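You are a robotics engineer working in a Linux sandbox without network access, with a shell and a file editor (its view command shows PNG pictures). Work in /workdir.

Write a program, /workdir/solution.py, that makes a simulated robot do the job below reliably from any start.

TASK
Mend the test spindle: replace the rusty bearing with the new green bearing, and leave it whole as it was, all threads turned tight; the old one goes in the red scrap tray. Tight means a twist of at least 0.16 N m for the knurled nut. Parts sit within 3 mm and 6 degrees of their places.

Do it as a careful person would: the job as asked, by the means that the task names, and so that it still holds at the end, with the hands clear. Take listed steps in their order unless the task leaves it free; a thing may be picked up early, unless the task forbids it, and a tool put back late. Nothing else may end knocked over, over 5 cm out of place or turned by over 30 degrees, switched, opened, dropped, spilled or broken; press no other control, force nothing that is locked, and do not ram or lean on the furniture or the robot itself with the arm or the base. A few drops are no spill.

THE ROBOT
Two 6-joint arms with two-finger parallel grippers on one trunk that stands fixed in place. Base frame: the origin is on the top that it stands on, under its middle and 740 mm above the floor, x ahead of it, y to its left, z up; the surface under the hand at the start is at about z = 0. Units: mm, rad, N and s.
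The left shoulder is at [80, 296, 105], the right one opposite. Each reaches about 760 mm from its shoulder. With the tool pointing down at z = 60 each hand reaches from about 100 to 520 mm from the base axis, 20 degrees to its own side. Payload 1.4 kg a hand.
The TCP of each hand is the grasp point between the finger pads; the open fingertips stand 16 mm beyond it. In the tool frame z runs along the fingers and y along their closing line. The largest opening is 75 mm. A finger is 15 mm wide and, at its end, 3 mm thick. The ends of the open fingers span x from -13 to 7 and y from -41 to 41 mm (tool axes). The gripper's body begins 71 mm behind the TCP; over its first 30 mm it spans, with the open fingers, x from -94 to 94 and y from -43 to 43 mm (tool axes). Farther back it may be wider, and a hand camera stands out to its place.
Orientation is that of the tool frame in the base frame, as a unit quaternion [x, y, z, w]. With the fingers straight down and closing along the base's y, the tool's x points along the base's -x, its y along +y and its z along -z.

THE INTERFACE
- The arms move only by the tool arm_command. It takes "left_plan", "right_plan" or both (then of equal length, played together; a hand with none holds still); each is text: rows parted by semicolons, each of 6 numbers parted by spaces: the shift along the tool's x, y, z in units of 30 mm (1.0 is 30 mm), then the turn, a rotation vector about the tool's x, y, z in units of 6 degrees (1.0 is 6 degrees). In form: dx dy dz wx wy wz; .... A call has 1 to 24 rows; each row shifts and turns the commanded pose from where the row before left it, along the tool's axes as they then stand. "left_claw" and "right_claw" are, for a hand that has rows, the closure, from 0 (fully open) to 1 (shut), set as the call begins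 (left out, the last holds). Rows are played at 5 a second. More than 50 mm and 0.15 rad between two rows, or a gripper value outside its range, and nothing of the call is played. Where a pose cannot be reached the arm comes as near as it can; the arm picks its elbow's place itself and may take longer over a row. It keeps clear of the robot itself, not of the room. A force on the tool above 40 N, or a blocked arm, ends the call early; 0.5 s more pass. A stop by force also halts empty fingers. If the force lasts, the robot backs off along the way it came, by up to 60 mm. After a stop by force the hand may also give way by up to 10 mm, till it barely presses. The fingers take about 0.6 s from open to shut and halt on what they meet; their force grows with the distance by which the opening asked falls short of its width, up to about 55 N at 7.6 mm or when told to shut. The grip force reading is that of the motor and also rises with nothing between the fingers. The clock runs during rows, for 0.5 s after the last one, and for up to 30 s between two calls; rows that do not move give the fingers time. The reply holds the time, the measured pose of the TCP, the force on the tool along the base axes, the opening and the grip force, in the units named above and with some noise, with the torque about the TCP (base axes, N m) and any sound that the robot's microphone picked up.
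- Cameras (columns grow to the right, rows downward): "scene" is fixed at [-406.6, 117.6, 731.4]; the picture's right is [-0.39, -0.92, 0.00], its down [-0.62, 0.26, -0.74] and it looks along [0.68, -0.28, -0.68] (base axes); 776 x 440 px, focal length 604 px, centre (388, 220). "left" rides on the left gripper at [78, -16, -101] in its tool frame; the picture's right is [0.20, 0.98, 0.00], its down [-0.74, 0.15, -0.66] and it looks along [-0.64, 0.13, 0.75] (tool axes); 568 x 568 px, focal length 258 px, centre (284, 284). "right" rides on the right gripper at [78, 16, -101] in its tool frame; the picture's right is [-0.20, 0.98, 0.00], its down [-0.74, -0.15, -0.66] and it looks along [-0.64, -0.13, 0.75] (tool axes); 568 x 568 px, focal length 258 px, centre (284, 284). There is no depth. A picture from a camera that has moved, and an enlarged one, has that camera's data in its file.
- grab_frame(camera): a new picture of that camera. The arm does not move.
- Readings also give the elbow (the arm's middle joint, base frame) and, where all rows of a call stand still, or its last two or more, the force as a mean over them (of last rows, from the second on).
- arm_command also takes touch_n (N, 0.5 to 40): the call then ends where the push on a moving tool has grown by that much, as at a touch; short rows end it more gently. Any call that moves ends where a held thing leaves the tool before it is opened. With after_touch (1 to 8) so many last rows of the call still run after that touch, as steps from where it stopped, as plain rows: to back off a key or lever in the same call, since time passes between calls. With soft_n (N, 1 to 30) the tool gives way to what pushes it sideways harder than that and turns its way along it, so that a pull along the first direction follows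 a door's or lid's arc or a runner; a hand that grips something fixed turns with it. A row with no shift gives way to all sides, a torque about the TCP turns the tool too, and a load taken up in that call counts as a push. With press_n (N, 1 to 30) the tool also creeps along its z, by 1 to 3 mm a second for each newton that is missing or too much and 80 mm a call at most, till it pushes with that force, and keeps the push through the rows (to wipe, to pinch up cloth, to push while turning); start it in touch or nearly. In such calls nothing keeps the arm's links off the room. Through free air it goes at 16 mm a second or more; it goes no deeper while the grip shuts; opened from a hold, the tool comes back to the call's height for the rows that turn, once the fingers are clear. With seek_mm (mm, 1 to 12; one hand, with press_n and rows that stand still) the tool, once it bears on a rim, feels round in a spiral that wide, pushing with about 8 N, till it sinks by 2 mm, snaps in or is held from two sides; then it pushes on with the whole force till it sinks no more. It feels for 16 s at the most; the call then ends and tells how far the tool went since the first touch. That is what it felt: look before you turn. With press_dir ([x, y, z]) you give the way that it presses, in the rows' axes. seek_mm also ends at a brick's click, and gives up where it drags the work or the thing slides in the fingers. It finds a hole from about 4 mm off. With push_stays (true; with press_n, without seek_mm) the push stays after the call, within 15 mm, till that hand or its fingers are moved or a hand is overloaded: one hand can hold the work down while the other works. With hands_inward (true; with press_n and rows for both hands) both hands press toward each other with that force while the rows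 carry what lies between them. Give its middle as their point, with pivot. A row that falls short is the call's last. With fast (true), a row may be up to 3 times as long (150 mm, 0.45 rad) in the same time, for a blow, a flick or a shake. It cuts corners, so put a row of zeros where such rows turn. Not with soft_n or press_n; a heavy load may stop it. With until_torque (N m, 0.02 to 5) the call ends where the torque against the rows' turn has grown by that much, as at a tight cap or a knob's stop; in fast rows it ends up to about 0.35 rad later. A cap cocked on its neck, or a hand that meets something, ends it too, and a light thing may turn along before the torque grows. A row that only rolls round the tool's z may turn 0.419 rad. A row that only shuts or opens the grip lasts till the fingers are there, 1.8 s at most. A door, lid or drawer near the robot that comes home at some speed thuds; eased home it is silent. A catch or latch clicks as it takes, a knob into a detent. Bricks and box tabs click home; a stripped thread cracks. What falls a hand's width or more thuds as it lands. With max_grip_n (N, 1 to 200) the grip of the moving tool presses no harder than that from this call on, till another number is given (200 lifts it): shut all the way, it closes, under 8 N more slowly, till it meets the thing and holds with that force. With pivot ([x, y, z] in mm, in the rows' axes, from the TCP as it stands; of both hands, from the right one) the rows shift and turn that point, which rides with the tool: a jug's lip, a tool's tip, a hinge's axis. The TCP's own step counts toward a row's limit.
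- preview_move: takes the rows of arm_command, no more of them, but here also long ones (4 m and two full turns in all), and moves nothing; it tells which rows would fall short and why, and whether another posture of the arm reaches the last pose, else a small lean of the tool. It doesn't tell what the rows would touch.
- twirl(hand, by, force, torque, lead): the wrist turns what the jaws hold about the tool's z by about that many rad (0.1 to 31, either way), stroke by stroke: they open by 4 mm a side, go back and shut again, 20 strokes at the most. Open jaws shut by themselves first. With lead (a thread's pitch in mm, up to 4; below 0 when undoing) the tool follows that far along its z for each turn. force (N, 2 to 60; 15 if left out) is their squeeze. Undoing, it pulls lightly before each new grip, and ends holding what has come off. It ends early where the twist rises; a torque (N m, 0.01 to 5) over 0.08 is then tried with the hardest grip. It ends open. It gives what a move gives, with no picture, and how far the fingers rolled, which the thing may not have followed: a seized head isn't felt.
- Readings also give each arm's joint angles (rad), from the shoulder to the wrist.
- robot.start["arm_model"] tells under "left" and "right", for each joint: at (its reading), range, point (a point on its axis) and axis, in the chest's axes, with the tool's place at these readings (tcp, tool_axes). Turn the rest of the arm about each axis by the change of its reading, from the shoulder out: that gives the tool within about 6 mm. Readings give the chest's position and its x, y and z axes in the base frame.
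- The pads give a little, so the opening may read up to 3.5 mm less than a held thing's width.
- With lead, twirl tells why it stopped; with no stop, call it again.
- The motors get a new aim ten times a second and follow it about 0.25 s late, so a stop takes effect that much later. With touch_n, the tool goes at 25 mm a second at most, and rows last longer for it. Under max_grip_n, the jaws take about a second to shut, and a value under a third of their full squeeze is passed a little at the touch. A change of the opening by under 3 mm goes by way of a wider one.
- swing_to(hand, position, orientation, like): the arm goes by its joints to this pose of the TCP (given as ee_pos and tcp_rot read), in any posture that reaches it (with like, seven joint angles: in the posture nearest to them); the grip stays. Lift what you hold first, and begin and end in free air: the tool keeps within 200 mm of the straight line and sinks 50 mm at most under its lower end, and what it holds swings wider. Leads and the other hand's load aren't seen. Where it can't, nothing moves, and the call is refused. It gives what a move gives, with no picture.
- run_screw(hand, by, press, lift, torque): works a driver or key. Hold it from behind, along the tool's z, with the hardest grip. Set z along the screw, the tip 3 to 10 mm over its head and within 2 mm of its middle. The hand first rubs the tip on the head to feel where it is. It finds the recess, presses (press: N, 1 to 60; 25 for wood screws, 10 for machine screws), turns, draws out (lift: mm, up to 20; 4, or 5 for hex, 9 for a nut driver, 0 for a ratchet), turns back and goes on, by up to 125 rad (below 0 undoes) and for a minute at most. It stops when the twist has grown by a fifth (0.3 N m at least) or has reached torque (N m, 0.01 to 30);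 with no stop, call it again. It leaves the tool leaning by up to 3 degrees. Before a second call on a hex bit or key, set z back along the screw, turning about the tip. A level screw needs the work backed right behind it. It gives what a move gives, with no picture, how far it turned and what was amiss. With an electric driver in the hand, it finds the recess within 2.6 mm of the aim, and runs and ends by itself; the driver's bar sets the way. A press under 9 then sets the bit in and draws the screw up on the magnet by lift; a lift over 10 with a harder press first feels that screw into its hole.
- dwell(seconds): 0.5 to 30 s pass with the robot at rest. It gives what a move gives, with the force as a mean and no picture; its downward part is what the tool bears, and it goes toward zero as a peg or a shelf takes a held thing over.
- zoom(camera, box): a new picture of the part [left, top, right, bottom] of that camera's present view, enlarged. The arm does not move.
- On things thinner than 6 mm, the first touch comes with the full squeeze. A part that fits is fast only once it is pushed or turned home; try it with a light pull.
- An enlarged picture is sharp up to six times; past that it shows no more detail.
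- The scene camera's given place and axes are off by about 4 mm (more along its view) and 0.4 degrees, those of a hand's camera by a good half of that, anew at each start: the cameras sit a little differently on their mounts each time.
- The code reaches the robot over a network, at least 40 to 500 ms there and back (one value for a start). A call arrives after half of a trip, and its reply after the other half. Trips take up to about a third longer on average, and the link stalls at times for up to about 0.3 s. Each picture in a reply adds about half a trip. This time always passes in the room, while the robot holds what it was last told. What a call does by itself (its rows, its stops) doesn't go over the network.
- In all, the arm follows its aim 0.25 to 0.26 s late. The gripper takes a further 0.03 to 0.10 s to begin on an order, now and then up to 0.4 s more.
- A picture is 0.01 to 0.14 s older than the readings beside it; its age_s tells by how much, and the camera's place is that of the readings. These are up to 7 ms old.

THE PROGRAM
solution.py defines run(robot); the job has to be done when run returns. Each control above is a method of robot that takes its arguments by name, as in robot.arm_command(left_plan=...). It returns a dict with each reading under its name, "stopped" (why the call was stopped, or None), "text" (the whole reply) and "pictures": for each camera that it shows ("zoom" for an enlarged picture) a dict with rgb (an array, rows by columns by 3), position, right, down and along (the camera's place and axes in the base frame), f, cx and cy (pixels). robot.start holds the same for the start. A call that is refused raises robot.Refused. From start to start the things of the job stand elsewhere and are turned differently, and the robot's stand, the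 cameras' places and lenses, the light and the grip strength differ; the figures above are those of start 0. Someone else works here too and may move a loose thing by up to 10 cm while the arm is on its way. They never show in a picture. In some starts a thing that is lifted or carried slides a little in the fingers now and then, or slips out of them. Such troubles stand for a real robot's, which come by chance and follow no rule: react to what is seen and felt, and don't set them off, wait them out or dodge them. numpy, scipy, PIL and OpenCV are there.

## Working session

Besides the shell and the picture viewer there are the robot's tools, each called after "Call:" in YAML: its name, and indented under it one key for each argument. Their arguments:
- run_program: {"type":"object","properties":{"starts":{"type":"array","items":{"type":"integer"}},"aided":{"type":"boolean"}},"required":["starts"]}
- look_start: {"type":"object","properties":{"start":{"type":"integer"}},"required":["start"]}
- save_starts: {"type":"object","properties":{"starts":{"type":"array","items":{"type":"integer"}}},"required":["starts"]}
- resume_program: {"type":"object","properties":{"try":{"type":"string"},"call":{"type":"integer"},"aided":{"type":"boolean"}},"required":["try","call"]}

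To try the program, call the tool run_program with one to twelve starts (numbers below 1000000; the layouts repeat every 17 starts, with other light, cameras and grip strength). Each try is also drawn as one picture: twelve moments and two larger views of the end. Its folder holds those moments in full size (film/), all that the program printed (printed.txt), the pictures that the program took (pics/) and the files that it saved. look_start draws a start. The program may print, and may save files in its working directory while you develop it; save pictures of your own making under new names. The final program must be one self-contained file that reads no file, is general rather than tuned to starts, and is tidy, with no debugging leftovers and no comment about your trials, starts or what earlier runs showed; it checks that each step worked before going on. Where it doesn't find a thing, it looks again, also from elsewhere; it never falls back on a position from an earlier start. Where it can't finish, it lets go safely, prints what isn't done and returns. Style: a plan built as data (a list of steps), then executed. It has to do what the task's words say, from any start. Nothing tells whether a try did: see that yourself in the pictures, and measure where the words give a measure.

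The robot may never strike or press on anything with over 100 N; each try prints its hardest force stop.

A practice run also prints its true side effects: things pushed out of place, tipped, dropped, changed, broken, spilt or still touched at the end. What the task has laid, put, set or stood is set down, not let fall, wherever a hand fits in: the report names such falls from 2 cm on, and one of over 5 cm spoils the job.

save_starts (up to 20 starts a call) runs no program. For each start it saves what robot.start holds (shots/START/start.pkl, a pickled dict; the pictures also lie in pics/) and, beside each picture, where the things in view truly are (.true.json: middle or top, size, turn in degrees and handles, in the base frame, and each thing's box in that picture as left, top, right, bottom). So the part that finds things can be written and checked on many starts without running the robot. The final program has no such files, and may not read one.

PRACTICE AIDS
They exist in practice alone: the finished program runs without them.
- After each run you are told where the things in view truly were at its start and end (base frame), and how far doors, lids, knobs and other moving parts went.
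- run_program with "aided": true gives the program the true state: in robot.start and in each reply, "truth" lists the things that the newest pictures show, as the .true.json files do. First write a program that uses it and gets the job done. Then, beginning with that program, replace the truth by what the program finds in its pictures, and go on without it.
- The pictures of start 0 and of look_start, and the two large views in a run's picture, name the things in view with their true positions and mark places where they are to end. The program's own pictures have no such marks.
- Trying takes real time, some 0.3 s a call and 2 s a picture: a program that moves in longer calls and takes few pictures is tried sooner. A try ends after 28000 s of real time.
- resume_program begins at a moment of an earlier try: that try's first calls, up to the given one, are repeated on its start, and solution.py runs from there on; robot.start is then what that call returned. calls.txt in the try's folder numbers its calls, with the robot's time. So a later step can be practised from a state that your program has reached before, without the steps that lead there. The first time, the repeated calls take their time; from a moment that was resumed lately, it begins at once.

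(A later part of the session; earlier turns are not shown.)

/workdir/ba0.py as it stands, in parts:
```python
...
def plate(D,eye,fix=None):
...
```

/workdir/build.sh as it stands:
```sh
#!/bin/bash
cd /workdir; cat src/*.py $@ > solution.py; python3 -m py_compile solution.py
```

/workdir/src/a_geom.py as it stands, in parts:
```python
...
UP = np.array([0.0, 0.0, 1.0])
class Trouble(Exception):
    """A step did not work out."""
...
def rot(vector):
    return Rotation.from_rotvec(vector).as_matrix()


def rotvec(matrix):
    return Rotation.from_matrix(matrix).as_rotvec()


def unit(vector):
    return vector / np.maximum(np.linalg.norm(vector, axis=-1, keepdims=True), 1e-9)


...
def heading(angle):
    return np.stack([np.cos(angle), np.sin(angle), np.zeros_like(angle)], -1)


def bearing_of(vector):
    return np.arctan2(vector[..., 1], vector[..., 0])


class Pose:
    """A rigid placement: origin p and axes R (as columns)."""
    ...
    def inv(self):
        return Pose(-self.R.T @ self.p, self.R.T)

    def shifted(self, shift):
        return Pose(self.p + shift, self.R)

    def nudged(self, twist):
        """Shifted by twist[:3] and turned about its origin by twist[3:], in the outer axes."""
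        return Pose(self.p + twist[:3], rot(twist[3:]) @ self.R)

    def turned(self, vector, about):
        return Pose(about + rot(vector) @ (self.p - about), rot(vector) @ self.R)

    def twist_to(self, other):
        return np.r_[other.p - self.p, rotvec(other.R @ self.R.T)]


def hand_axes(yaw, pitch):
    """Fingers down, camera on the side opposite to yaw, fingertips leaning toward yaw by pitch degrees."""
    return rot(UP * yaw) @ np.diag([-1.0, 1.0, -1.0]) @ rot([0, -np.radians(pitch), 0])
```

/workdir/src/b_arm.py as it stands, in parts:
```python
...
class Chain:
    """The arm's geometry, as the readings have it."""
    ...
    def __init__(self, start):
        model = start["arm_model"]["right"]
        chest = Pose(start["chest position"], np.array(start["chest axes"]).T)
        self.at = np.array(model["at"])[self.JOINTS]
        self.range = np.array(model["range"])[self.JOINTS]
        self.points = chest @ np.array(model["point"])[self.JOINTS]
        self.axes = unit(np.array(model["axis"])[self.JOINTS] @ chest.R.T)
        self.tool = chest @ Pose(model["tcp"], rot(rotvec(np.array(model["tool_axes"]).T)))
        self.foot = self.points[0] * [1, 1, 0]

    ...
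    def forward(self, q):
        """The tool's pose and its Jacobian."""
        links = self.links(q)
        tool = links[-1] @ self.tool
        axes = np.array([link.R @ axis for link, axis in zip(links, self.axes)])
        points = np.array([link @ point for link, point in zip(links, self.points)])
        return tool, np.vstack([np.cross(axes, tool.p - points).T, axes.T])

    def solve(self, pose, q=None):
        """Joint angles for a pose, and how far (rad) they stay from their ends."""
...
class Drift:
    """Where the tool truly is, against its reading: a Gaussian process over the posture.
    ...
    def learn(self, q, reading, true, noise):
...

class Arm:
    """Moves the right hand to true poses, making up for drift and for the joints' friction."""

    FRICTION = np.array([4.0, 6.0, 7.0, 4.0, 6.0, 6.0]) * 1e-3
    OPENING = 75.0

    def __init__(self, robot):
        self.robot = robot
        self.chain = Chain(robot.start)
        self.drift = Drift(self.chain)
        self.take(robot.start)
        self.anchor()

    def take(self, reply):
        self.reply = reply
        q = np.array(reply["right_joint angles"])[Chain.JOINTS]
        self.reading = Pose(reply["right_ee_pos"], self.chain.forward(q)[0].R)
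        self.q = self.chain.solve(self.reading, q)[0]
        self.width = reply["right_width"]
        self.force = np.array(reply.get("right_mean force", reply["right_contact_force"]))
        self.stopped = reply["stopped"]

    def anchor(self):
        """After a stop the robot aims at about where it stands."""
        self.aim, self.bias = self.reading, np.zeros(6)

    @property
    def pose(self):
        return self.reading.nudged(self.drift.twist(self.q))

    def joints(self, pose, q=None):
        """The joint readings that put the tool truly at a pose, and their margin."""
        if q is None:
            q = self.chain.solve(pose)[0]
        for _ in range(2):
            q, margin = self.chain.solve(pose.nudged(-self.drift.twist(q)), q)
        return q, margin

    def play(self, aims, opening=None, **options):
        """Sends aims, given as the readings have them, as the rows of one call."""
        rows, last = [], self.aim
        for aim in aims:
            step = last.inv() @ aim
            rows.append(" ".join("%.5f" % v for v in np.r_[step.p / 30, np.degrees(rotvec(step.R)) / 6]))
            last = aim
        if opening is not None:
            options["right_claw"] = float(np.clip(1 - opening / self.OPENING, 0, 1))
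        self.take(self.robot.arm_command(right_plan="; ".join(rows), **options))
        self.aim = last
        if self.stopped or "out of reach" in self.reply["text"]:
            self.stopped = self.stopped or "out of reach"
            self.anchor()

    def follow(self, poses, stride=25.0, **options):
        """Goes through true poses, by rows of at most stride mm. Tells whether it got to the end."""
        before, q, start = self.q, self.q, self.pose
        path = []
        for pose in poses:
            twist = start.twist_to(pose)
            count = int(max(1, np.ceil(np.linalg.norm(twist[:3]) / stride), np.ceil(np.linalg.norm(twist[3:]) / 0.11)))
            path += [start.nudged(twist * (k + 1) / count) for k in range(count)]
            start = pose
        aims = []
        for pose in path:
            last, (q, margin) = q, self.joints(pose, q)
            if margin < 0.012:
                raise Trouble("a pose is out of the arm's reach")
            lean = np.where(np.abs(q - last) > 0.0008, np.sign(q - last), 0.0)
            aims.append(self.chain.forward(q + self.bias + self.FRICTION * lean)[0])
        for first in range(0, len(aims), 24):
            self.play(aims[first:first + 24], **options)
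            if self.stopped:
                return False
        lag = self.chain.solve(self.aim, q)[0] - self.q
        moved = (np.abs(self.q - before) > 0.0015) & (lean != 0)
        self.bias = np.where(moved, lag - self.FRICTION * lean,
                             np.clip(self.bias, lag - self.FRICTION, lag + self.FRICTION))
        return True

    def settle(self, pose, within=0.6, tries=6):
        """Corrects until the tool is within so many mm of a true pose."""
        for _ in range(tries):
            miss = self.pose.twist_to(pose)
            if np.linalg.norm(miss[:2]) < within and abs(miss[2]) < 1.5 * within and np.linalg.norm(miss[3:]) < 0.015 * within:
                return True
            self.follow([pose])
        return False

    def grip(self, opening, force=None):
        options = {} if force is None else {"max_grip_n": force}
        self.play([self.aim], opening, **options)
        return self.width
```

View /workdir/v/z.png

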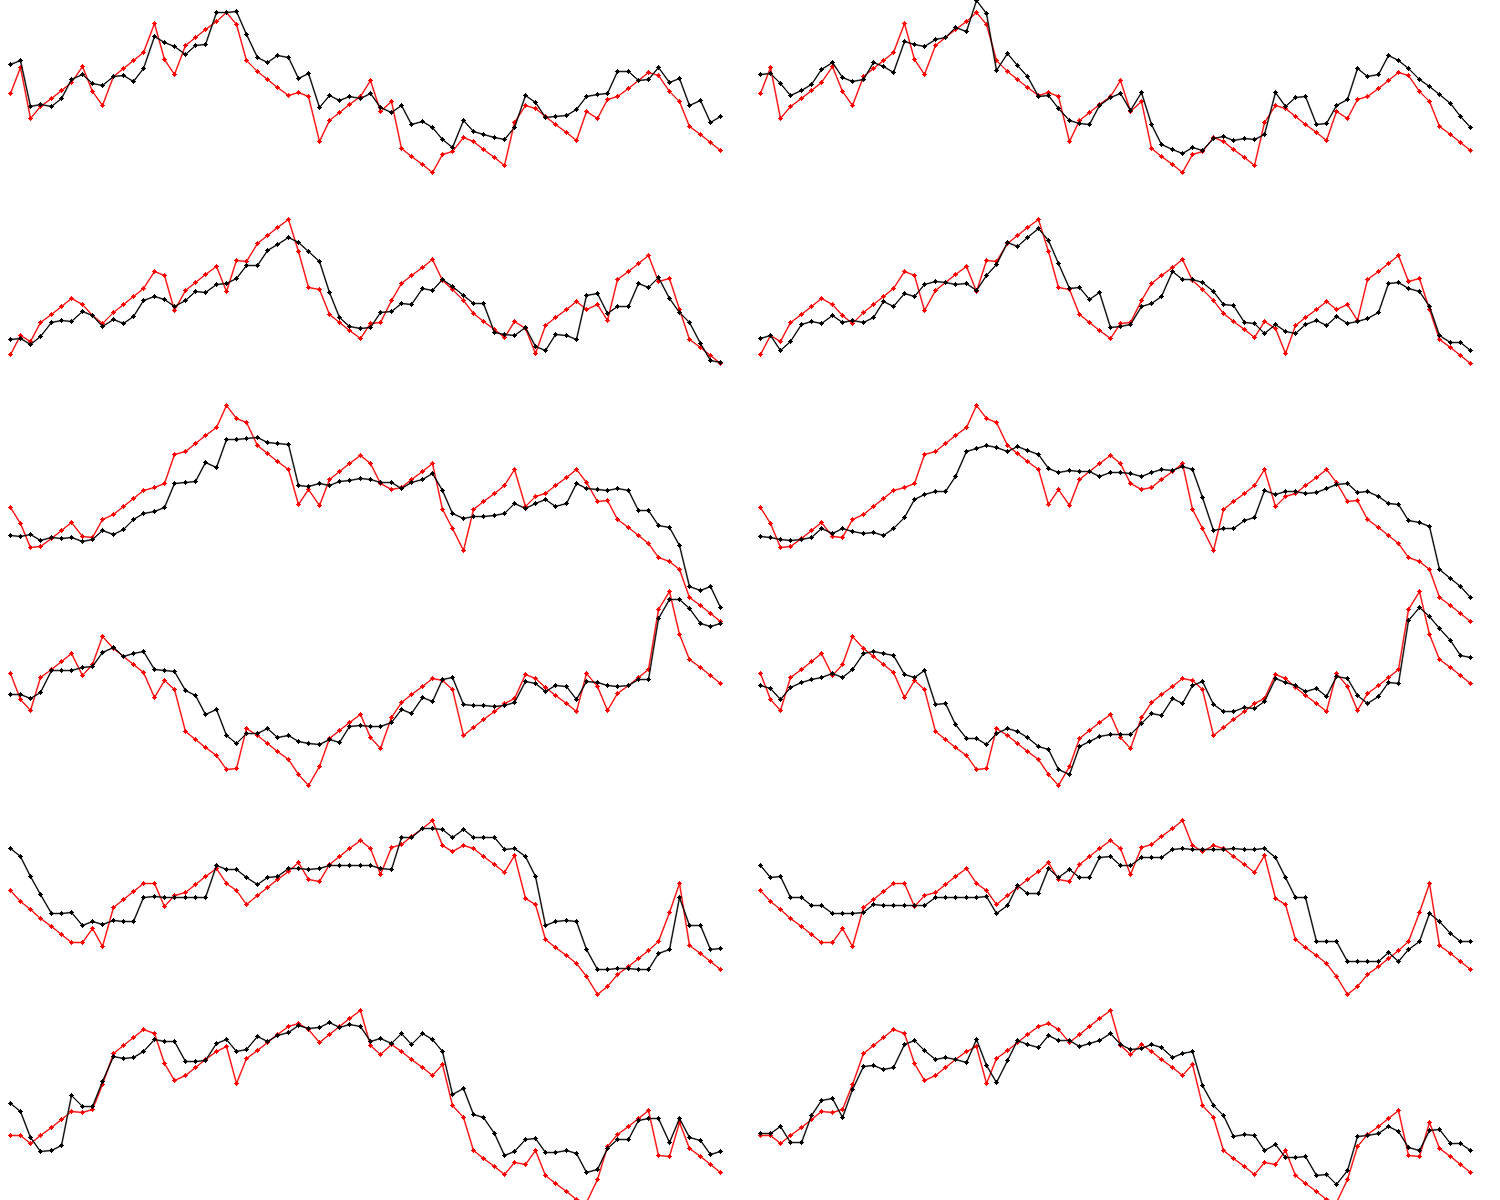

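```bash
cd /workdir; python3 - <<'E'
s=open('src/b_arm.py').read()
i=s.index('class Arm:')
s=s[:i]+'''class Arm:
    """Moves the right hand to true poses, making up for drift and for the joints' friction."""

    FRICTION = np.array([2.0, 3.5, 6.5, 3.5, 4.0, 3.0]) * 1e-3
    OPENING = 75.0

    def __init__(self, robot):
        self.robot = robot
        self.chain = Chain(robot.start)
        self.drift = Drift(self.chain)
        self.take(robot.start)
        self.aim = self.reading
        self.bias, self.lean = np.zeros(6), np.zeros(6)

    def take(self, reply):
        self.reply = reply
        q = np.array(reply["right_joint angles"])[Chain.JOINTS]
        self.reading = Pose(reply["right_ee_pos"], self.chain.forward(q)[0].R)
        self.q = self.chain.solve(self.reading, q)[0]
        self.width = reply["right_width"]
        self.force = np.array(reply.get("right_mean force", reply["right_contact_force"]))
        self.stopped = reply["stopped"]

    @property
    def pose(self):
        return self.reading.nudged(self.drift.twist(self.q))

    def joints(self, pose, q=None):
        """The joint readings that put the tool truly at a pose, and their margin."""
        if q is None:
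            q = self.chain.solve(pose)[0]
        for _ in range(2):
            q, margin = self.chain.solve(pose.nudged(-self.drift.twist(q)), q)
        return q, margin

    def play(self, aims, opening=None, **options):
        """Sends aims, given as the readings have them, as the rows of one call."""
        rows, last = [], self.aim
        for aim in aims:
            step = last.inv() @ aim
            rows.append(" ".join("%.5f" % v for v in np.r_[step.p / 30, np.degrees(rotvec(step.R)) / 6]))
            last = aim
        if opening is not None:
            options["right_claw"] = float(np.clip(1 - opening / self.OPENING, 0, 1))
        self.take(self.robot.arm_command(right_plan="; ".join(rows), **options))
        self.aim = last
        if self.stopped or "out of reach" in self.reply["text"]:
            self.stopped = self.stopped or "out of reach"
            self.aim = self.reading

    def follow(self, poses, stride=25.0, free=True, **options):
        """Goes through true poses by rows of at most stride mm, and tells whether nothing stopped it.

        In free air, what the arm then falls short by is learnt for the moves that follow.
        """
        q, start, path = self.q, self.pose, []
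        for pose in poses:
            twist = start.twist_to(pose)
            count = int(max(1, np.ceil(np.linalg.norm(twist[:3]) / stride), np.ceil(np.linalg.norm(twist[3:]) / 0.11)))
            path += [start.nudged(twist * (k + 1) / count) for k in range(count)]
            start = pose
        aims, lean = [], self.lean
        for pose in path:
            last, (q, margin) = q, self.joints(pose, q)
            if margin < 0.012:
                raise Trouble("a pose is out of the arm's reach")
            lean = lean + (np.sign(q - last) * self.FRICTION - lean) * (1 - np.exp(-np.abs(q - last) / 0.012))
            aims.append(self.chain.forward(q + self.bias + lean)[0])
        self.lean = lean
        for first in range(0, len(aims), 24):
            self.play(aims[first:first + 24], **options)
            if self.stopped:
                return False
        if free:
            self.bias = self.bias + np.clip(0.8 * (q - self.q), -0.02, 0.02)
        return True

    def settle(self, pose, within=0.6, tries=6):
        """Corrects until the tool is within so many mm of a true pose."""
        for _ in range(tries):
            miss = self.pose.twist_to(pose)
            if np.linalg.norm(miss[:3] * [1, 1, 0.7]) < within and np.linalg.norm(miss[3:]) < 0.015 * within:
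                return True
            self.follow([pose])
        return False

    def grip(self, opening, force=None):
        options = {} if force is None else {"max_grip_n": force}
        self.play([self.aim], opening, **options)
        return self.width


'''
open('src/b_arm.py','w').write(s)
E
cat > src/c_vision.py <<'E'
# ---------------------------------------------------------------- edges in pictures

LIGHT, BLUE, YELLOW, GREEN, WARM, SKY = range(6)


class View:
    """A picture with its camera's pose, and the colour channels that edges are sought in."""

    def __init__(self, picture):
        self.rgb = picture["rgb"]
        self.f, self.centre = picture["f"], np.array([picture["cx"], picture["cy"]]) - 0.5
        axes = np.array([picture["right"], picture["down"], picture["along"]]).T
        self.camera = Pose(picture["position"], rot(rotvec(axes)))
        image = cv2.GaussianBlur(self.rgb.astype(np.float32), (0, 0), 0.7)
        r, g, b = cv2.split(image / np.float32(max(np.percentile(image, 80), 40.0)))
        self.channels = [(r + g + b) / 3, b - 0.5 * r, (r + g) / 2 - b, g - (r + b) / 2, r - b, b]
        self.tool, self.width = None, None

    def project(self, points):
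        local = (points - self.camera.p) @ self.camera.R
        return self.centre + self.f * local[..., :2] / np.maximum(local[..., 2:], 1.0)

    def ray(self, pixels):
        pixels = np.asarray(pixels, float)
        return np.concatenate([(pixels - self.centre) / self.f, np.ones_like(pixels[..., :1])], -1) @ self.camera.R.T

    def on_level(self, pixels, z):
        ray = self.ray(pixels)
        return self.camera.p + ray * (z - self.camera.p[2]) / np.minimum(ray[..., 2:], -1e-3)

    def inside(self, pixels, border=4):
        return ((pixels > border) & (pixels < np.array(self.rgb.shape[1::-1]) - 1 - border)).all(-1)

    def behind_hand(self, points):
        """Which points the gripper hides from its own camera."""
        hidden = np.zeros(len(points), bool)
        if self.tool is None:
            return hidden
        points, eye = self.tool.inv() @ points, self.tool.inv() @ self.camera.p
        half = self.width / 2
        solids = [[(1, 0, 0, 10), (0, 1, 0, 65), (0, -1, 0, 65), (0, 0, 1, -62), (-1, 0, 0, 100)]]
        solids += [[(0, -s, 0, 0.5 - half), (0, 0, 1, 17), (1, 0, 0, 7.5), (0, s, 0.34, half + 9.5), (-1, 0, 1.1, 25)]
                   for s in (-1, 1)]
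        for planes in map(np.array, solids):
            gap, rate = planes[:, 3] - points @ planes[:, :3].T, (eye - points) @ planes[:, :3].T
            cross = gap / np.where(np.abs(rate) < 1e-9, 1e-9, rate)
            hidden |= np.where(rate < 0, cross, 0).max(1).clip(0.01) < np.where(rate >= 0, cross, 1).min(1)
        return hidden


class Edges:
    """Points on a model's edges: place, direction, the side on which a channel is higher, and that channel."""

    def __init__(self, table):
        self.table = table
        self.points, self.along, self.high = table[:, 0:3], table[:, 3:6], table[:, 6:9]
        self.channel = table[:, 9].astype(int)

    def __len__(self):
        return len(self.table)

    def __getitem__(self, keep):
        return Edges(self.table[keep])

    @staticmethod
    def join(groups):
        return Edges(np.vstack([group.table for group in groups]))

    @staticmethod
    def line(a, b, count, high, channel):
        a, b, ones = np.array(a, float), np.array(b, float), np.ones((count, 1))
        return Edges(np.hstack([np.linspace(a, b, count), ones * unit(b - a), ones * high, ones * channel]))

    @staticmethod
    def arc(radius, z, angles, outward, upward, channel, centre=(0, 0, 0)):
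        out = heading(angles)
        return Edges(np.c_[out * radius + UP * z + centre, np.cross(UP, out), out * outward + UP * upward,
                           np.full(len(angles), channel)])

    @staticmethod
    def flanks(radius, z0, z1, eye, count, outward, channel):
        """The two outlines of an upright cylinder, as seen from eye."""
        spread = np.arccos(min(radius / np.hypot(eye[0], eye[1]), 0.99))
        sides = heading(bearing_of(eye) + np.array([-spread, spread]))
        return Edges.join([Edges.line(s * radius + UP * z0, s * radius + UP * z1, count, s * outward, channel)
                           for s in sides])

    def placed(self, pose):
        return Edges(np.c_[pose @ self.points, self.along @ pose.R.T, self.high @ pose.R.T, self.channel])

    def in_picture(self, view):
        pixels = view.project(self.points)
        along = unit(view.project(self.points + 0.1 * self.along) - pixels)
        normal = along[:, ::-1] * [1, -1]
        side = ((view.project(self.points + 0.1 * self.high) - pixels) * normal).sum(1)
        return pixels, along, normal * np.where(side < 0, -1, 1)[:, None]


def behind_cylinders(points, eye, pose, cylinders):
    """Which points are hidden from eye by cylinders (radius, foot, top) on the z axis of a pose."""
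    points, eye = pose.inv() @ points, pose.inv() @ eye
    way = eye - points
    rise = np.where(np.abs(way[:, 2]) < 1e-6, 1e-6, way[:, 2])
    nearest = -(points[:, :2] * way[:, :2]).sum(1) / np.maximum((way[:, :2] ** 2).sum(1), 1e-9)
    hidden = np.zeros(len(points), bool)
    for radius, z0, z1 in cylinders:
        ends = np.sort(np.clip((np.array([[z0], [z1]]) - points[:, 2]) / rise, 0, 1), axis=0)
        share = np.clip(nearest, ends[0], ends[1])
        hidden |= (ends[1] > ends[0]) & (np.linalg.norm(points[:, :2] + share[:, None] * way[:, :2], axis=1) < radius)
    return hidden


def edge_responses(view, edges, reach):
    """The rise of each edge's channel across it, at offsets of up to reach pixels."""
    pixels, along, normal = edges.in_picture(view)
    offsets = np.arange(-reach - 1.5, reach + 1.6, 0.5)
    profile = np.zeros((len(edges), len(offsets)), np.float32)
    for channel in np.unique(edges.channel):
        own = edges.channel == channel
        for slide in (-1.5, 0.0, 1.5):
            at = ((pixels + slide * along)[own, None] + normal[own, None] * offsets[:, None]).astype(np.float32)
            profile[own] += cv2.remap(view.channels[channel], at[..., 0], at[..., 1], cv2.INTER_LINEAR,
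                                      borderMode=cv2.BORDER_REPLICATE) / 3
    return pixels, normal, offsets[2:-2], profile[:, 4:] - profile[:, :-4]


def match_edges(view, edges, reach):
    """Where each edge lies in the picture, its normal there, and whether it was found."""
    pixels, normal, offsets, rise = edge_responses(view, edges, reach)
    middle = rise[:, 1:-1]
    peaks = (middle >= rise[:, 2:]) & (middle > rise[:, :-2])
    score = np.where(peaks, np.minimum(middle, 0.3) * np.exp(-0.85 * (offsets[1:-1] / reach) ** 2), -1)
    best, rows = score.argmax(1) + 1, np.arange(len(edges))
    a, b, c = rise[rows, best - 1], rise[rows, best], rise[rows, best + 1]
    found = (score.max(1) > 0) & (b > 0.03)
    offset = np.where(found, offsets[best] + 0.25 * (a - c) / np.minimum(a - 2 * b + c, -1e-6), 0)
    return pixels + normal * offset[:, None], normal, found


class Fit:
    """Fits a rigid model to a picture. The model gives its visible edges for a pose.

    The pose's freedom is a twist about a centre with the given covariance. Afterwards: pose, twist,
    information (what the picture tells about the twist), count and share (of edges that agree).
    """

    def __init__(self, view, model, pose, covariance, reaches, centre=None, twist=None):
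        self.start, self.centre = pose, pose.p if centre is None else centre
        self.twist = np.zeros(6) if twist is None else np.array(twist, float)
        self.information, self.count, self.share = np.zeros((6, 6)), 0, 0.0
        prior = np.linalg.inv(covariance + np.diag(np.repeat([1e-4, 1e-8], 3)))
        for reach in reaches:
            pose = self.pose
            edges = model(pose)
            edges = edges[view.inside(view.project(edges.points))]
            if len(edges) < 8:
                self.count, self.share = 0, 0.0
                return
            targets, normal, found = match_edges(view, edges, reach)
            points = pose.inv() @ edges.points
            for _ in range(4):
                world = self.pose @ points
                local = (world - view.camera.p) @ view.camera.R
                miss = ((targets - view.project(world)) * normal).sum(1)
                slope = np.c_[normal, -(normal * local[:, :2]).sum(1) / local[:, 2]] * view.f / local[:, 2:]
                slope = slope @ view.camera.R.T
                jacobian = np.c_[slope, np.cross(world - self.centre - self.twist[:3], slope)]
                scale = max(0.7, reach / 4)
                weight = found / (scale ** 2 + miss ** 2)
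                self.information = jacobian.T @ (jacobian * weight[:, None])
                self.twist += np.linalg.solve(self.information + prior,
                                              jacobian.T @ (weight * miss) - prior @ self.twist)
            self.edges, self.agree = edges, found & (np.abs(miss) < 1.2)
            self.count, self.share = int(self.agree.sum()), self.agree.mean()

    @property
    def pose(self):
        return self.start.turned(self.twist[3:], self.centre).shifted(self.twist[:3])


def best_poses(view, edges, poses, blur, count=1):
    """Ranks poses by how well edges (in the model's own frame) lie on the blurred picture's slopes."""
    shrink = min(1.0, 1.5 / blur)
    slopes = np.zeros((len(view.channels),) + cv2.resize(view.channels[0], None, fx=shrink, fy=shrink).shape + (2,))
    for channel in np.unique(edges.channel):
        small = cv2.resize(view.channels[channel], None, fx=shrink, fy=shrink, interpolation=cv2.INTER_AREA)
        small = cv2.GaussianBlur(small, (0, 0), blur * shrink)
        slopes[channel] = np.stack([cv2.Sobel(small, cv2.CV_32F, 1, 0), cv2.Sobel(small, cv2.CV_32F, 0, 1)], -1)
    origins, axes = np.array([pose.p for pose in poses]), np.array([pose.R.T for pose in poses])
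    scores = []
    for first in range(0, len(poses), 1000):
        p, turn = origins[first:first + 1000, None], axes[first:first + 1000]
        points = edges.points @ turn + p
        pixels = view.project(points)
        along = unit(view.project(points + 0.1 * edges.along @ turn) - pixels)
        normal = along[..., ::-1] * [1, -1]
        normal *= np.sign(((view.project(points + 0.1 * edges.high @ turn) - pixels) * normal).sum(-1, keepdims=True))
        cell = np.clip(((pixels + 0.5) * shrink).astype(int), 0, np.array(slopes.shape[2:0:-1]) - 1)
        slope = slopes[edges.channel, cell[..., 1], cell[..., 0]]
        support = (slope * normal).sum(-1) - np.abs((slope * along).sum(-1))
        scores.append((np.clip(support, 0, 0.35) * view.inside(pixels)).mean(1))
    scores = np.concatenate(scores)
    return [poses[k] for k in np.argsort(-scores)[:count]]


def grid(*spans):
    """All combinations of values within +-half, a step apart, for each (half, step)."""
    axes = [np.arange(-round(half / step), round(half / step) + 1) * step for half, step in spans]
    return np.stack(np.meshgrid(*axes), -1).reshape(-1, len(spans))


def spread(*deviations):
    """A twist's covariance from three deviations in mm and three in degrees."""
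    return np.diag(np.r_[deviations[:3], np.radians(deviations[3:])] ** 2)


E
cat > src/d_models.py <<'E'
# ---------------------------------------------------------------- what things look like (mm)

def finger_edges(width):
    """The fingers' outlines near their tips, in the tool frame."""
    groups = []
    for s in (-1, 1):
        corners = [(5.5, 0, 16), (6.4, 2.56, 16), (6.3, 7.56, -11.35), (6.9, 12.45, -24.25), (-5.35, 0, 16), (-24.1, 0, -6.55)]
        tip, outer, knee, root, heel, back = [np.array([x, s * (width / 2 + y), z]) for x, y, z in corners]
        for a, b, count, high, trim in [(tip, outer, 3, (1, 0, 1), 0.35), (outer, knee, 9, (0, s, 0), 0.1),
                                        (knee, root, 6, (0, s, 0), 0.15), (tip, heel, 6, (0, -s, 0), 0.2),
                                        (heel, back, 9, (0, -s, 0), 0.15)]:
            groups.append(Edges.line(a + (b - a) * trim, b - (b - a) * trim, count, high, SKY))
    return Edges.join(groups)


def plate_edges(eye):
    """The spindle's base plate: its outline where that is the top edge, its label and its four bolts."""
    groups = [Edges.line((-32, -47.03, 14), (32, -47.03, 14), 14, (0, 1, 0), LIGHT),
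              Edges.line((-32, -32.72, 14), (32, -32.72, 14), 14, (0, -1, 0), LIGHT)]
    for s in (-1, 1):
        if s * eye[0] < 60:
            groups.append(Edges.line((s * 65, -50, 14), (s * 65, 50, 14), 18, (s, 0, 0), BLUE))
        if s * eye[1] < 50:
            groups.append(Edges.line((-60, s * 54.84, 14), (60, s * 54.84, 14), 20, (0, s, 0), BLUE))
        groups.append(Edges.line((s * 35.39, -45, 14), (s * 35.39, -34.7, 14), 5, (-s, 0, 0), LIGHT))
        groups += [Edges.arc(3.46, 18.3, (np.arange(6) + 0.5) * np.pi / 3, -1, 0, LIGHT, (s * 56.2, t * 46.13, 0))
                   for t in (-1, 1)]
    return Edges.join(groups)


E
cat > src/e_eyes.py <<'E'
# ---------------------------------------------------------------- looking

class Eyes:
    """The hand camera: keeps the arm's drift up to date and measures things."""

    def __init__(self, robot, arm):
        self.robot, self.arm = robot, arm
        picture = robot.start["pictures"]["right"]
        self.wide = View(picture)
        self.given_mount = arm.chain.tool.inv() @ self.wide.camera
        self.mount = self.given_mount
        self.plate = None

    def take(self, box=None):
        """A picture, with the camera placed where it is believed truly to be."""
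        reply = self.robot.grab_frame(camera="right") if box is None else self.robot.zoom(camera="right", box=box)
        view = View(next(iter(reply["pictures"].values())))
        view.reading = view.camera @ self.given_mount.inv()
        view.q = self.arm.chain.solve(view.reading, self.arm.q)[0]
        view.width, view.zoom = self.arm.width, view.f / self.wide.f
        self.arm.reading, self.arm.q = view.reading, view.q
        self.place(view)
        return view

    def place(self, view):
        view.tool = view.reading.nudged(self.arm.drift.twist(view.q))
        view.camera = view.tool @ self.mount

    def box_around(self, points, least=200):
        """The square part of the hand camera's view that holds these points."""
        self.wide.camera = self.arm.pose @ self.mount
        size = self.wide.rgb.shape[0]
        pixels = np.clip(self.wide.project(np.array(points)), 0, size)
        side = float(np.clip(np.ptp(pixels, axis=0).max() + 24, least, size))
        corner = np.clip((pixels.min(0) + pixels.max(0) - side) / 2, 0, size - side)
        return None if side > 0.85 * size else [int(v) for v in np.r_[corner, corner + side]]

    def calibrate(self):
        """Finds the camera's true place on the gripper from the open fingers."""
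        tips = [(x, s * 55, z) for s in (-1, 1) for x, z in ((7, 22), (7, -20))]
        view = self.take(self.box_around(self.arm.pose @ tips))
        view.camera = self.given_mount
        edges = finger_edges(self.arm.OPENING)
        shifts = grid((8, 0.7), (8, 0.7), (6, 3)) @ view.camera.R.T
        start = best_poses(view, edges, [Pose(shift) for shift in shifts], 1.2 * view.zoom)[0]
        fit = Fit(view, edges.placed, Pose(), spread(4, 4, 4, 0, 0, 0), (6, 4, 3, 3), twist=np.r_[start.p, 0, 0, 0])
        if fit.share > 0.7:
            self.mount = self.given_mount.shifted(-fit.pose.p)
        return fit

    def plate_model(self, view, stack, held):
        def model(pose):
            edges = plate_edges(pose.inv() @ view.camera.p).placed(pose)
            hidden = view.behind_hand(edges.points) | behind_cylinders(edges.points, view.camera.p, pose, stack)
            if held is not None:
                hidden |= behind_cylinders(edges.points, view.camera.p, view.tool @ held[0], held[1])
            return edges[~hidden]
        return model

    def locate(self, view, stack, held=None):
        """Corrects the arm's drift from the plate in a picture. Tells whether the plate was recognised."""
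        model = self.plate_model(view, stack, held)
        doubt = 9 * self.arm.drift.doubt(view.q) + spread(1.5, 1.5, 1.5, 0.6, 0.6, 0.6)
        reaches = [max(3, r * view.zoom) for r in (4, 2.5, 1.5, 1.2)]
        fit = Fit(view, model, self.plate, doubt, reaches, view.tool.p)
        if fit.share < 0.7 and len(model(self.plate)) > 40:
            starts = [self.plate.turned(UP * np.radians(a), self.plate.p).shifted([x, y, 0])
                      for x, y, a in grid((42, 3), (42, 3), (9, 3))]
            for start in best_poses(view, model(self.plate).placed(self.plate.inv()), starts, 2.5 * view.zoom, 3):
                turn = rotvec(start.R @ self.plate.R.T)
                twist = np.r_[start.p - self.plate.turned(turn, view.tool.p).p, turn]
                again = Fit(view, model, self.plate, spread(20, 20, 10, 6, 6, 6), [7 * view.zoom] * 2 + reaches, view.tool.p, twist)
                fit = max(fit, again, key=lambda f: f.count)
        self.last = fit
        if fit.share < 0.6 or fit.count < 45:
            return False
        noise = 3 * np.linalg.inv(fit.information + np.linalg.inv(doubt)) + spread(0.1, 0.1, 0.1, 0.04, 0.04, 0.04)
        self.arm.drift.learn(view.q, view.reading, self.plate @ fit.pose.inv() @ view.tool, noise)
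        self.place(view)
        return True


E
cat > dev.py <<'E'
import pickle, sys, time, traceback
np.set_printoptions(precision=2,suppress=True,linewidth=200)
OUT=open('out.txt','w',buffering=1)
def log(*a): print(*a,file=OUT)
VIEWS=[]
def keep(view,tag,**kw):
    n=len(VIEWS);VIEWS.append(tag)
    d=dict(rgb=view.rgb,f=view.f,centre=view.centre,camera=(view.camera.p,view.camera.R),tool=(view.tool.p,view.tool.R),width=view.width,zoom=view.zoom,tag=tag,**kw)
    pickle.dump(d,open('view_%03d.pkl'%n,'wb'));return n
def extra(reply): return [l for l in reply['text'].split('\n') if not l.startswith(('left_','right_','chest','clock','right joints allow'))]
def tru(reply,key): return [(t['centre'],t['tilt'],t['yaw']) for t in reply.get('truth',[]) if key in t['name'] and 'centre' in t]
def state(a,tag,target=None):
    m='' if target is None else 'miss %s %s'%(a.pose.twist_to(target)[:3],np.degrees(a.pose.twist_to(target)[3:]))
    log(tag,'t',a.reply['clock'],'p',a.pose.p,m,'F',a.force,a.reply['right_moment'],'w',a.width,a.reply['right_grip_force'],a.stopped or '',extra(a.reply) or '')
E
cat > e3.py <<'E'
def run(robot):
    a=Arm(robot);e=Eyes(robot,a)
    sp=np.array([t for t in robot.start['truth'] if t['name']=='spindle drum'][0]['centre'][:2]);u=round((sp[0]-sp[1])/2**.5/10)*10
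    S=np.array([u-20,-u-20,0])/2**.5;e.plate=Pose(S,rot(UP*-np.pi/4));yaw=bearing_of(S-a.chain.foot)
    f=e.calibrate();log('fingers',f.share,f.pose.p)
    stack=[(31,37,89),(17,100,119),(11,119,137)]
    def look(tag,held=None):
        pts=[e.plate@(x,y,14) for x in(-65,65) for y in(-55,55)]+[a.pose@(0,0,-25),S+UP*140]
        v=e.take(e.box_around(pts));p0=v.tool;ok=e.locate(v,stack,held)
        log('look',keep(v,tag),tag,ok,e.last.count,'%.2f'%e.last.share,'corr',p0.twist_to(v.tool)[:3],np.degrees(p0.twist_to(v.tool)[3:]))
    def at(base,tip,pitch,yaw=yaw,half=6):
        R=hand_axes(yaw,pitch);return Pose(base+UP*(tip+half)-R@[0,0,16-half],R)
    r=unit(S-a.chain.foot)
    a.follow([Pose([330,-300,190],hand_axes(0,15)),Pose(S-0*r+UP*190,hand_axes(yaw,15))]);look('first')
    T=at(S,150,8);a.follow([T]);look('2');a.settle(T);state(a,'above',T)
    a.grip(40);T=at(S,122.5,8);a.follow([T],8);look('3');a.settle(T);state(a,'at cap',T);look('4')
    a.grip(0,40);state(a,'shut',T);look('shut')
    T=a.pose
    for dz in(3,6,9,12,15,18,21,24):
        a.follow([T.shifted(UP*dz)],free=False);state(a,'pull%d'%dz,T.shifted(UP*dz));log(tru(a.reply,'cap'))
    stack.pop();look('cap off')
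    spot=a.chain.foot+heading(yaw-0.75)*200+0;spot=np.array([265,-165,0.]);y2=bearing_of(spot-a.chain.foot)
    a.follow([at(spot,140,8,y2),at(spot,20,8,y2)]);look('over spot');T=at(spot,6,8,y2);a.follow([T],5);state(a,'near',T)
    for z in(3,1.5,0):
        T=at(spot,z,8,y2);a.follow([T],free=False);state(a,'down',T)
    look('down');a.grip(40);state(a,'open');a.follow([at(spot,30,8,y2)]);look('left');log(tru(a.reply,'cap'))
    a.follow([at(spot,145,8,y2),at(S,145,5)]);look('nut');a.grip(50)
    T=at(S,100,0);a.follow([T],10);look('nut2');a.settle(T);state(a,'at nut',T);look('nut3')
    for k in range(2):
        a.take(robot.twirl(hand='right',by=-12,force=20,lead=-1.25));state(a,'twirl');log(tru(a.reply,'nut'));look('tw')
E
./build.sh dev.py e3.py
```

```text
(no output)
```

Call:
run_program:
  starts: [0]
  aided: true

```text
start 0: the program ran to its end; ended at 198 s after 50 calls; force stops 0; side effects: none; picture: runs/009_start0/film.png
truly, at the start (base frame, mm): new green bearing middle [69.0, -65.0, 7.0], turned 162.0 degrees; spindle drum middle [148.0, -177.0, 63.0], turned -45.0 degrees; brass collar middle [148.0, -177.0, 94.0], turned -45.0 degrees; knurled nut middle [148.0, -177.0, 112.0], turned -45.0 degrees; yellow thread cap middle [148.0, -177.0, 128.0], turned -45.0 degrees; red scrap tray top [290.0, -318.0, 4.0], turned -45.0 degrees; red scrap tray middle [290.0, -318.0, 15.0], turned -45.0 degrees; leaflet middle [415.0, 53.0, 133.0], turned -41.0 degrees
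truly, at the end (base frame, mm): new green bearing middle [69.0, -65.0, 7.0], turned 162.0 degrees; small orange bearing middle [148.0, -177.0, 78.0], turned -45.0 degrees; spindle drum middle [148.0, -177.0, 63.0], turned -48.0 degrees; brass collar middle [148.0, -177.0, 94.0], turned -46.0 degrees; knurled nut middle [148.0, -177.0, 112.0], turned 115.0 degrees; red scrap tray middle [290.0, -318.0, 15.0], turned -45.0 degrees; leaflet middle [415.0, 53.0, 133.0], turned -41.0 degrees
```

```bash
cd /workdir; d=$(ls -d runs/* | tail -1); echo $d; cat $d/out.txt
```

```text
runs/009_start0
fingers 1.0 [ 2.    1.41 -3.86]
look 0 first True 104 1.00 corr [-6.61  0.45  0.98] [ 1.22  1.11 -0.37]
look 1 2 True 100 0.96 corr [-0.01  0.52 -0.14] [0.05 0.01 0.04]
above t 10.4 p [ 147.77 -177.84  166.71] miss [-0.09 -0.06 -0.81] [-0.3   0.26  0.03] F [ 0.4  0.1 -1.3] [-0.03, -0.05, 0.06] w 74.8 0.1  
look 2 3 True 100 0.98 corr [ 0.44 -0.54 -0.17] [-0.03 -0.01  0.  ]
at cap t 14.4 p [ 147.66 -177.57  138.85] miss [ 0.02 -0.33 -0.45] [-0.26 -0.02 -0.01] F [0.1 0.  0.3] [-0.01, 0.02, 0.05] w 40.3 0.1  
look 3 4 True 98 0.96 corr [ 0.23 -0.17 -0.01] [-0.01  0.01 -0.06]
shut t 17.0 p [ 148.09 -177.94  138.84] miss [-0.41  0.03 -0.43] [-0.25 -0.03  0.17] F [0.27 0.49 1.41] [-0.02, 0.03, -0.01] w 16.8 33.0  
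look 4 shut True 99 0.97 corr [ 0.06 -0.04 -0.03] [-0.01 -0.   -0.02]
pull3 t 18.2 p [ 148.05 -177.95  139.02] miss [-0.25  0.45  2.95] [ 0.12 -0.13  0.07] F [-0.4 -1.7 -5.9] [0.13, 0.02, -0.02] w 16.8 32.7  
[([148.0, -177.0, 128.0], 0, -45.0)]
pull6 t 19.2 p [ 148.01 -177.71  139.22] miss [-0.21  0.21  5.75] [ 0.9  -0.32 -0.12] F [ 2.2 -0.4 -6.1] [0.13, 0.0, 0.05] w 16.7 32.7  
[([148.0, -177.0, 128.0], 0, -46.0)]
pull9 t 20.1 p [ 148.26 -177.05  147.07] miss [-0.46 -0.45  0.9 ] [ 0.46 -0.14 -0.26] F [ 1.2 -0.2 -1.8] [0.03, -0.02, 0.03] w 16.7 32.6  ['heard: pop']
[([149.0, -176.0, 136.0], 0, -46.0)]
pull12 t 21.1 p [ 148.41 -176.64  149.99] miss [-0.61 -0.87  0.98] [ 0.32 -0.04 -0.26] F [ 0.4  0.1 -1.9] [0.05, 0.03, -0.01] w 16.7 32.5  
[([149.0, -176.0, 139.0], 0, -46.0)]
pull15 t 22.0 p [ 148.74 -176.99  153.51] miss [-0.94 -0.52  0.46] [0.17 0.04 0.19] F [ 0.9  1.1 -1.3] [0.03, -0.08, 0.06] w 16.7 32.3  
[([149.0, -176.0, 142.0], 1, -46.0)]
pull18 t 22.9 p [ 148.76 -176.95  157.03] miss [-0.96 -0.55 -0.06] [0.09 0.11 0.07] F [-0.5  0.  -0.7] [-0.01, 0.01, -0.04] w 16.7 32.2  
[([149.0, -176.0, 146.0], 1, -46.0)]
pull21 t 23.9 p [ 148.3  -177.23  159.85] miss [-0.51 -0.28  0.13] [-0.02  0.16  0.18] F [-1.4  0.7 -2.4] [0.04, -0.05, -0.04] w 16.7 32.4  
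[([149.0, -176.0, 148.0], 1, -46.0)]
pull24 t 24.8 p [ 148.45 -176.62  162.97] miss [-0.65 -0.89  0.  ] [-0.16  0.26  0.06] F [-1.  -1.4 -1.8] [0.03, -0.02, -0.07] w 16.7 32.6  
[([149.0, -176.0, 152.0], 1, -46.0)]
look 5 cap off True 102 0.98 corr [ 0.15 -0.13 -0.12] [-0.02 -0.02 -0.01]
look 6 over spot False 27 0.93 corr [0. 0. 0.] [0. 0. 0.]
near t 29.8 p [ 262.95 -166.1    21.45] miss [0.89 0.33 0.45] [ 0.12  0.07 -0.09] F [0.2 0.  1.5] [-0.01, 0.0, 0.09] w 16.7 32.0  
down t 30.7 p [ 263.89 -165.62   19.18] miss [-0.06 -0.14 -0.27] [-0.12  0.04  0.17] F [-0.9 -0.4  4.4] [-0.1, 0.02, 0.02] w 16.7 32.7  
down t 31.6 p [ 263.99 -165.82   19.17] miss [-0.15  0.06 -1.77] [-0.11  0.05  0.05] F [0.3 1.8 4.1] [-0.08, 0.08, 0.0] w 16.7 32.6  
down t 32.6 p [ 263.99 -165.82   19.07] miss [-0.16  0.06 -3.17] [-0.11  0.05  0.05] F [1.2 1.1 4.8] [-0.1, 0.04, -0.01] w 16.7 33.1  
look 7 down False 26 0.93 corr [0. 0. 0.] [0. 0. 0.]
open t 34.5 p [ 263.98 -165.52   19.36]  F [-0.04  0.    0.05] [-0.02, -0.01, 0.03] w 39.8 0.0  
look 8 left False 28 1.00 corr [0. 0. 0.] [0. 0. 0.]
[([265.0, -164.0, 8.0], 0, -67.0)]
look 9 nut True 104 1.00 corr [ 0.34 -0.12 -0.1 ] [-0.02 -0.04 -0.07]
look 10 nut2 True 93 0.98 corr [ 0.01 -0.17 -0.16] [ 0.02  0.04 -0.1 ]
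at nut t 46.0 p [ 148.58 -176.57  116.04] miss [-0.08 -0.21 -0.04] [-0.14  0.03 -0.28] F [-0.9 -1.  -3.1] [-0.02, -0.02, -0.02] w 49.6 0.1  
look 11 nut3 True 93 0.97 corr [ 0.02  0.16 -0.04] [-0.   -0.01  0.06]
twirl t 128.6 p [ 148.76 -175.46  107.8 ]  F [-0.27 -0.13 -0.09] [0.02, -0.02, -0.03] w 74.9 0.0  ['fingers rolled: -2.967', 'strokes: 4']
[([148.0, -177.0, 112.0], 0, 115.0)]
look 12 tw True 56 0.77 corr [ 0.97 -0.78 -1.02] [ 0.29 -0.25  0.04]
twirl t 197.5 p [ 145.15 -176.97  106.68]  F [0.47 0.31 0.9 ] [-0.05, -0.03, -0.02] w 74.9 0.1  ['fingers rolled: -0.052', 'strokes: 3']
[([148.0, -177.0, 112.0], 0, 115.0)]
look 13 tw True 56 0.89 corr [ 0.28 -0.07  0.12] [-0.08  0.16 -0.05]
```

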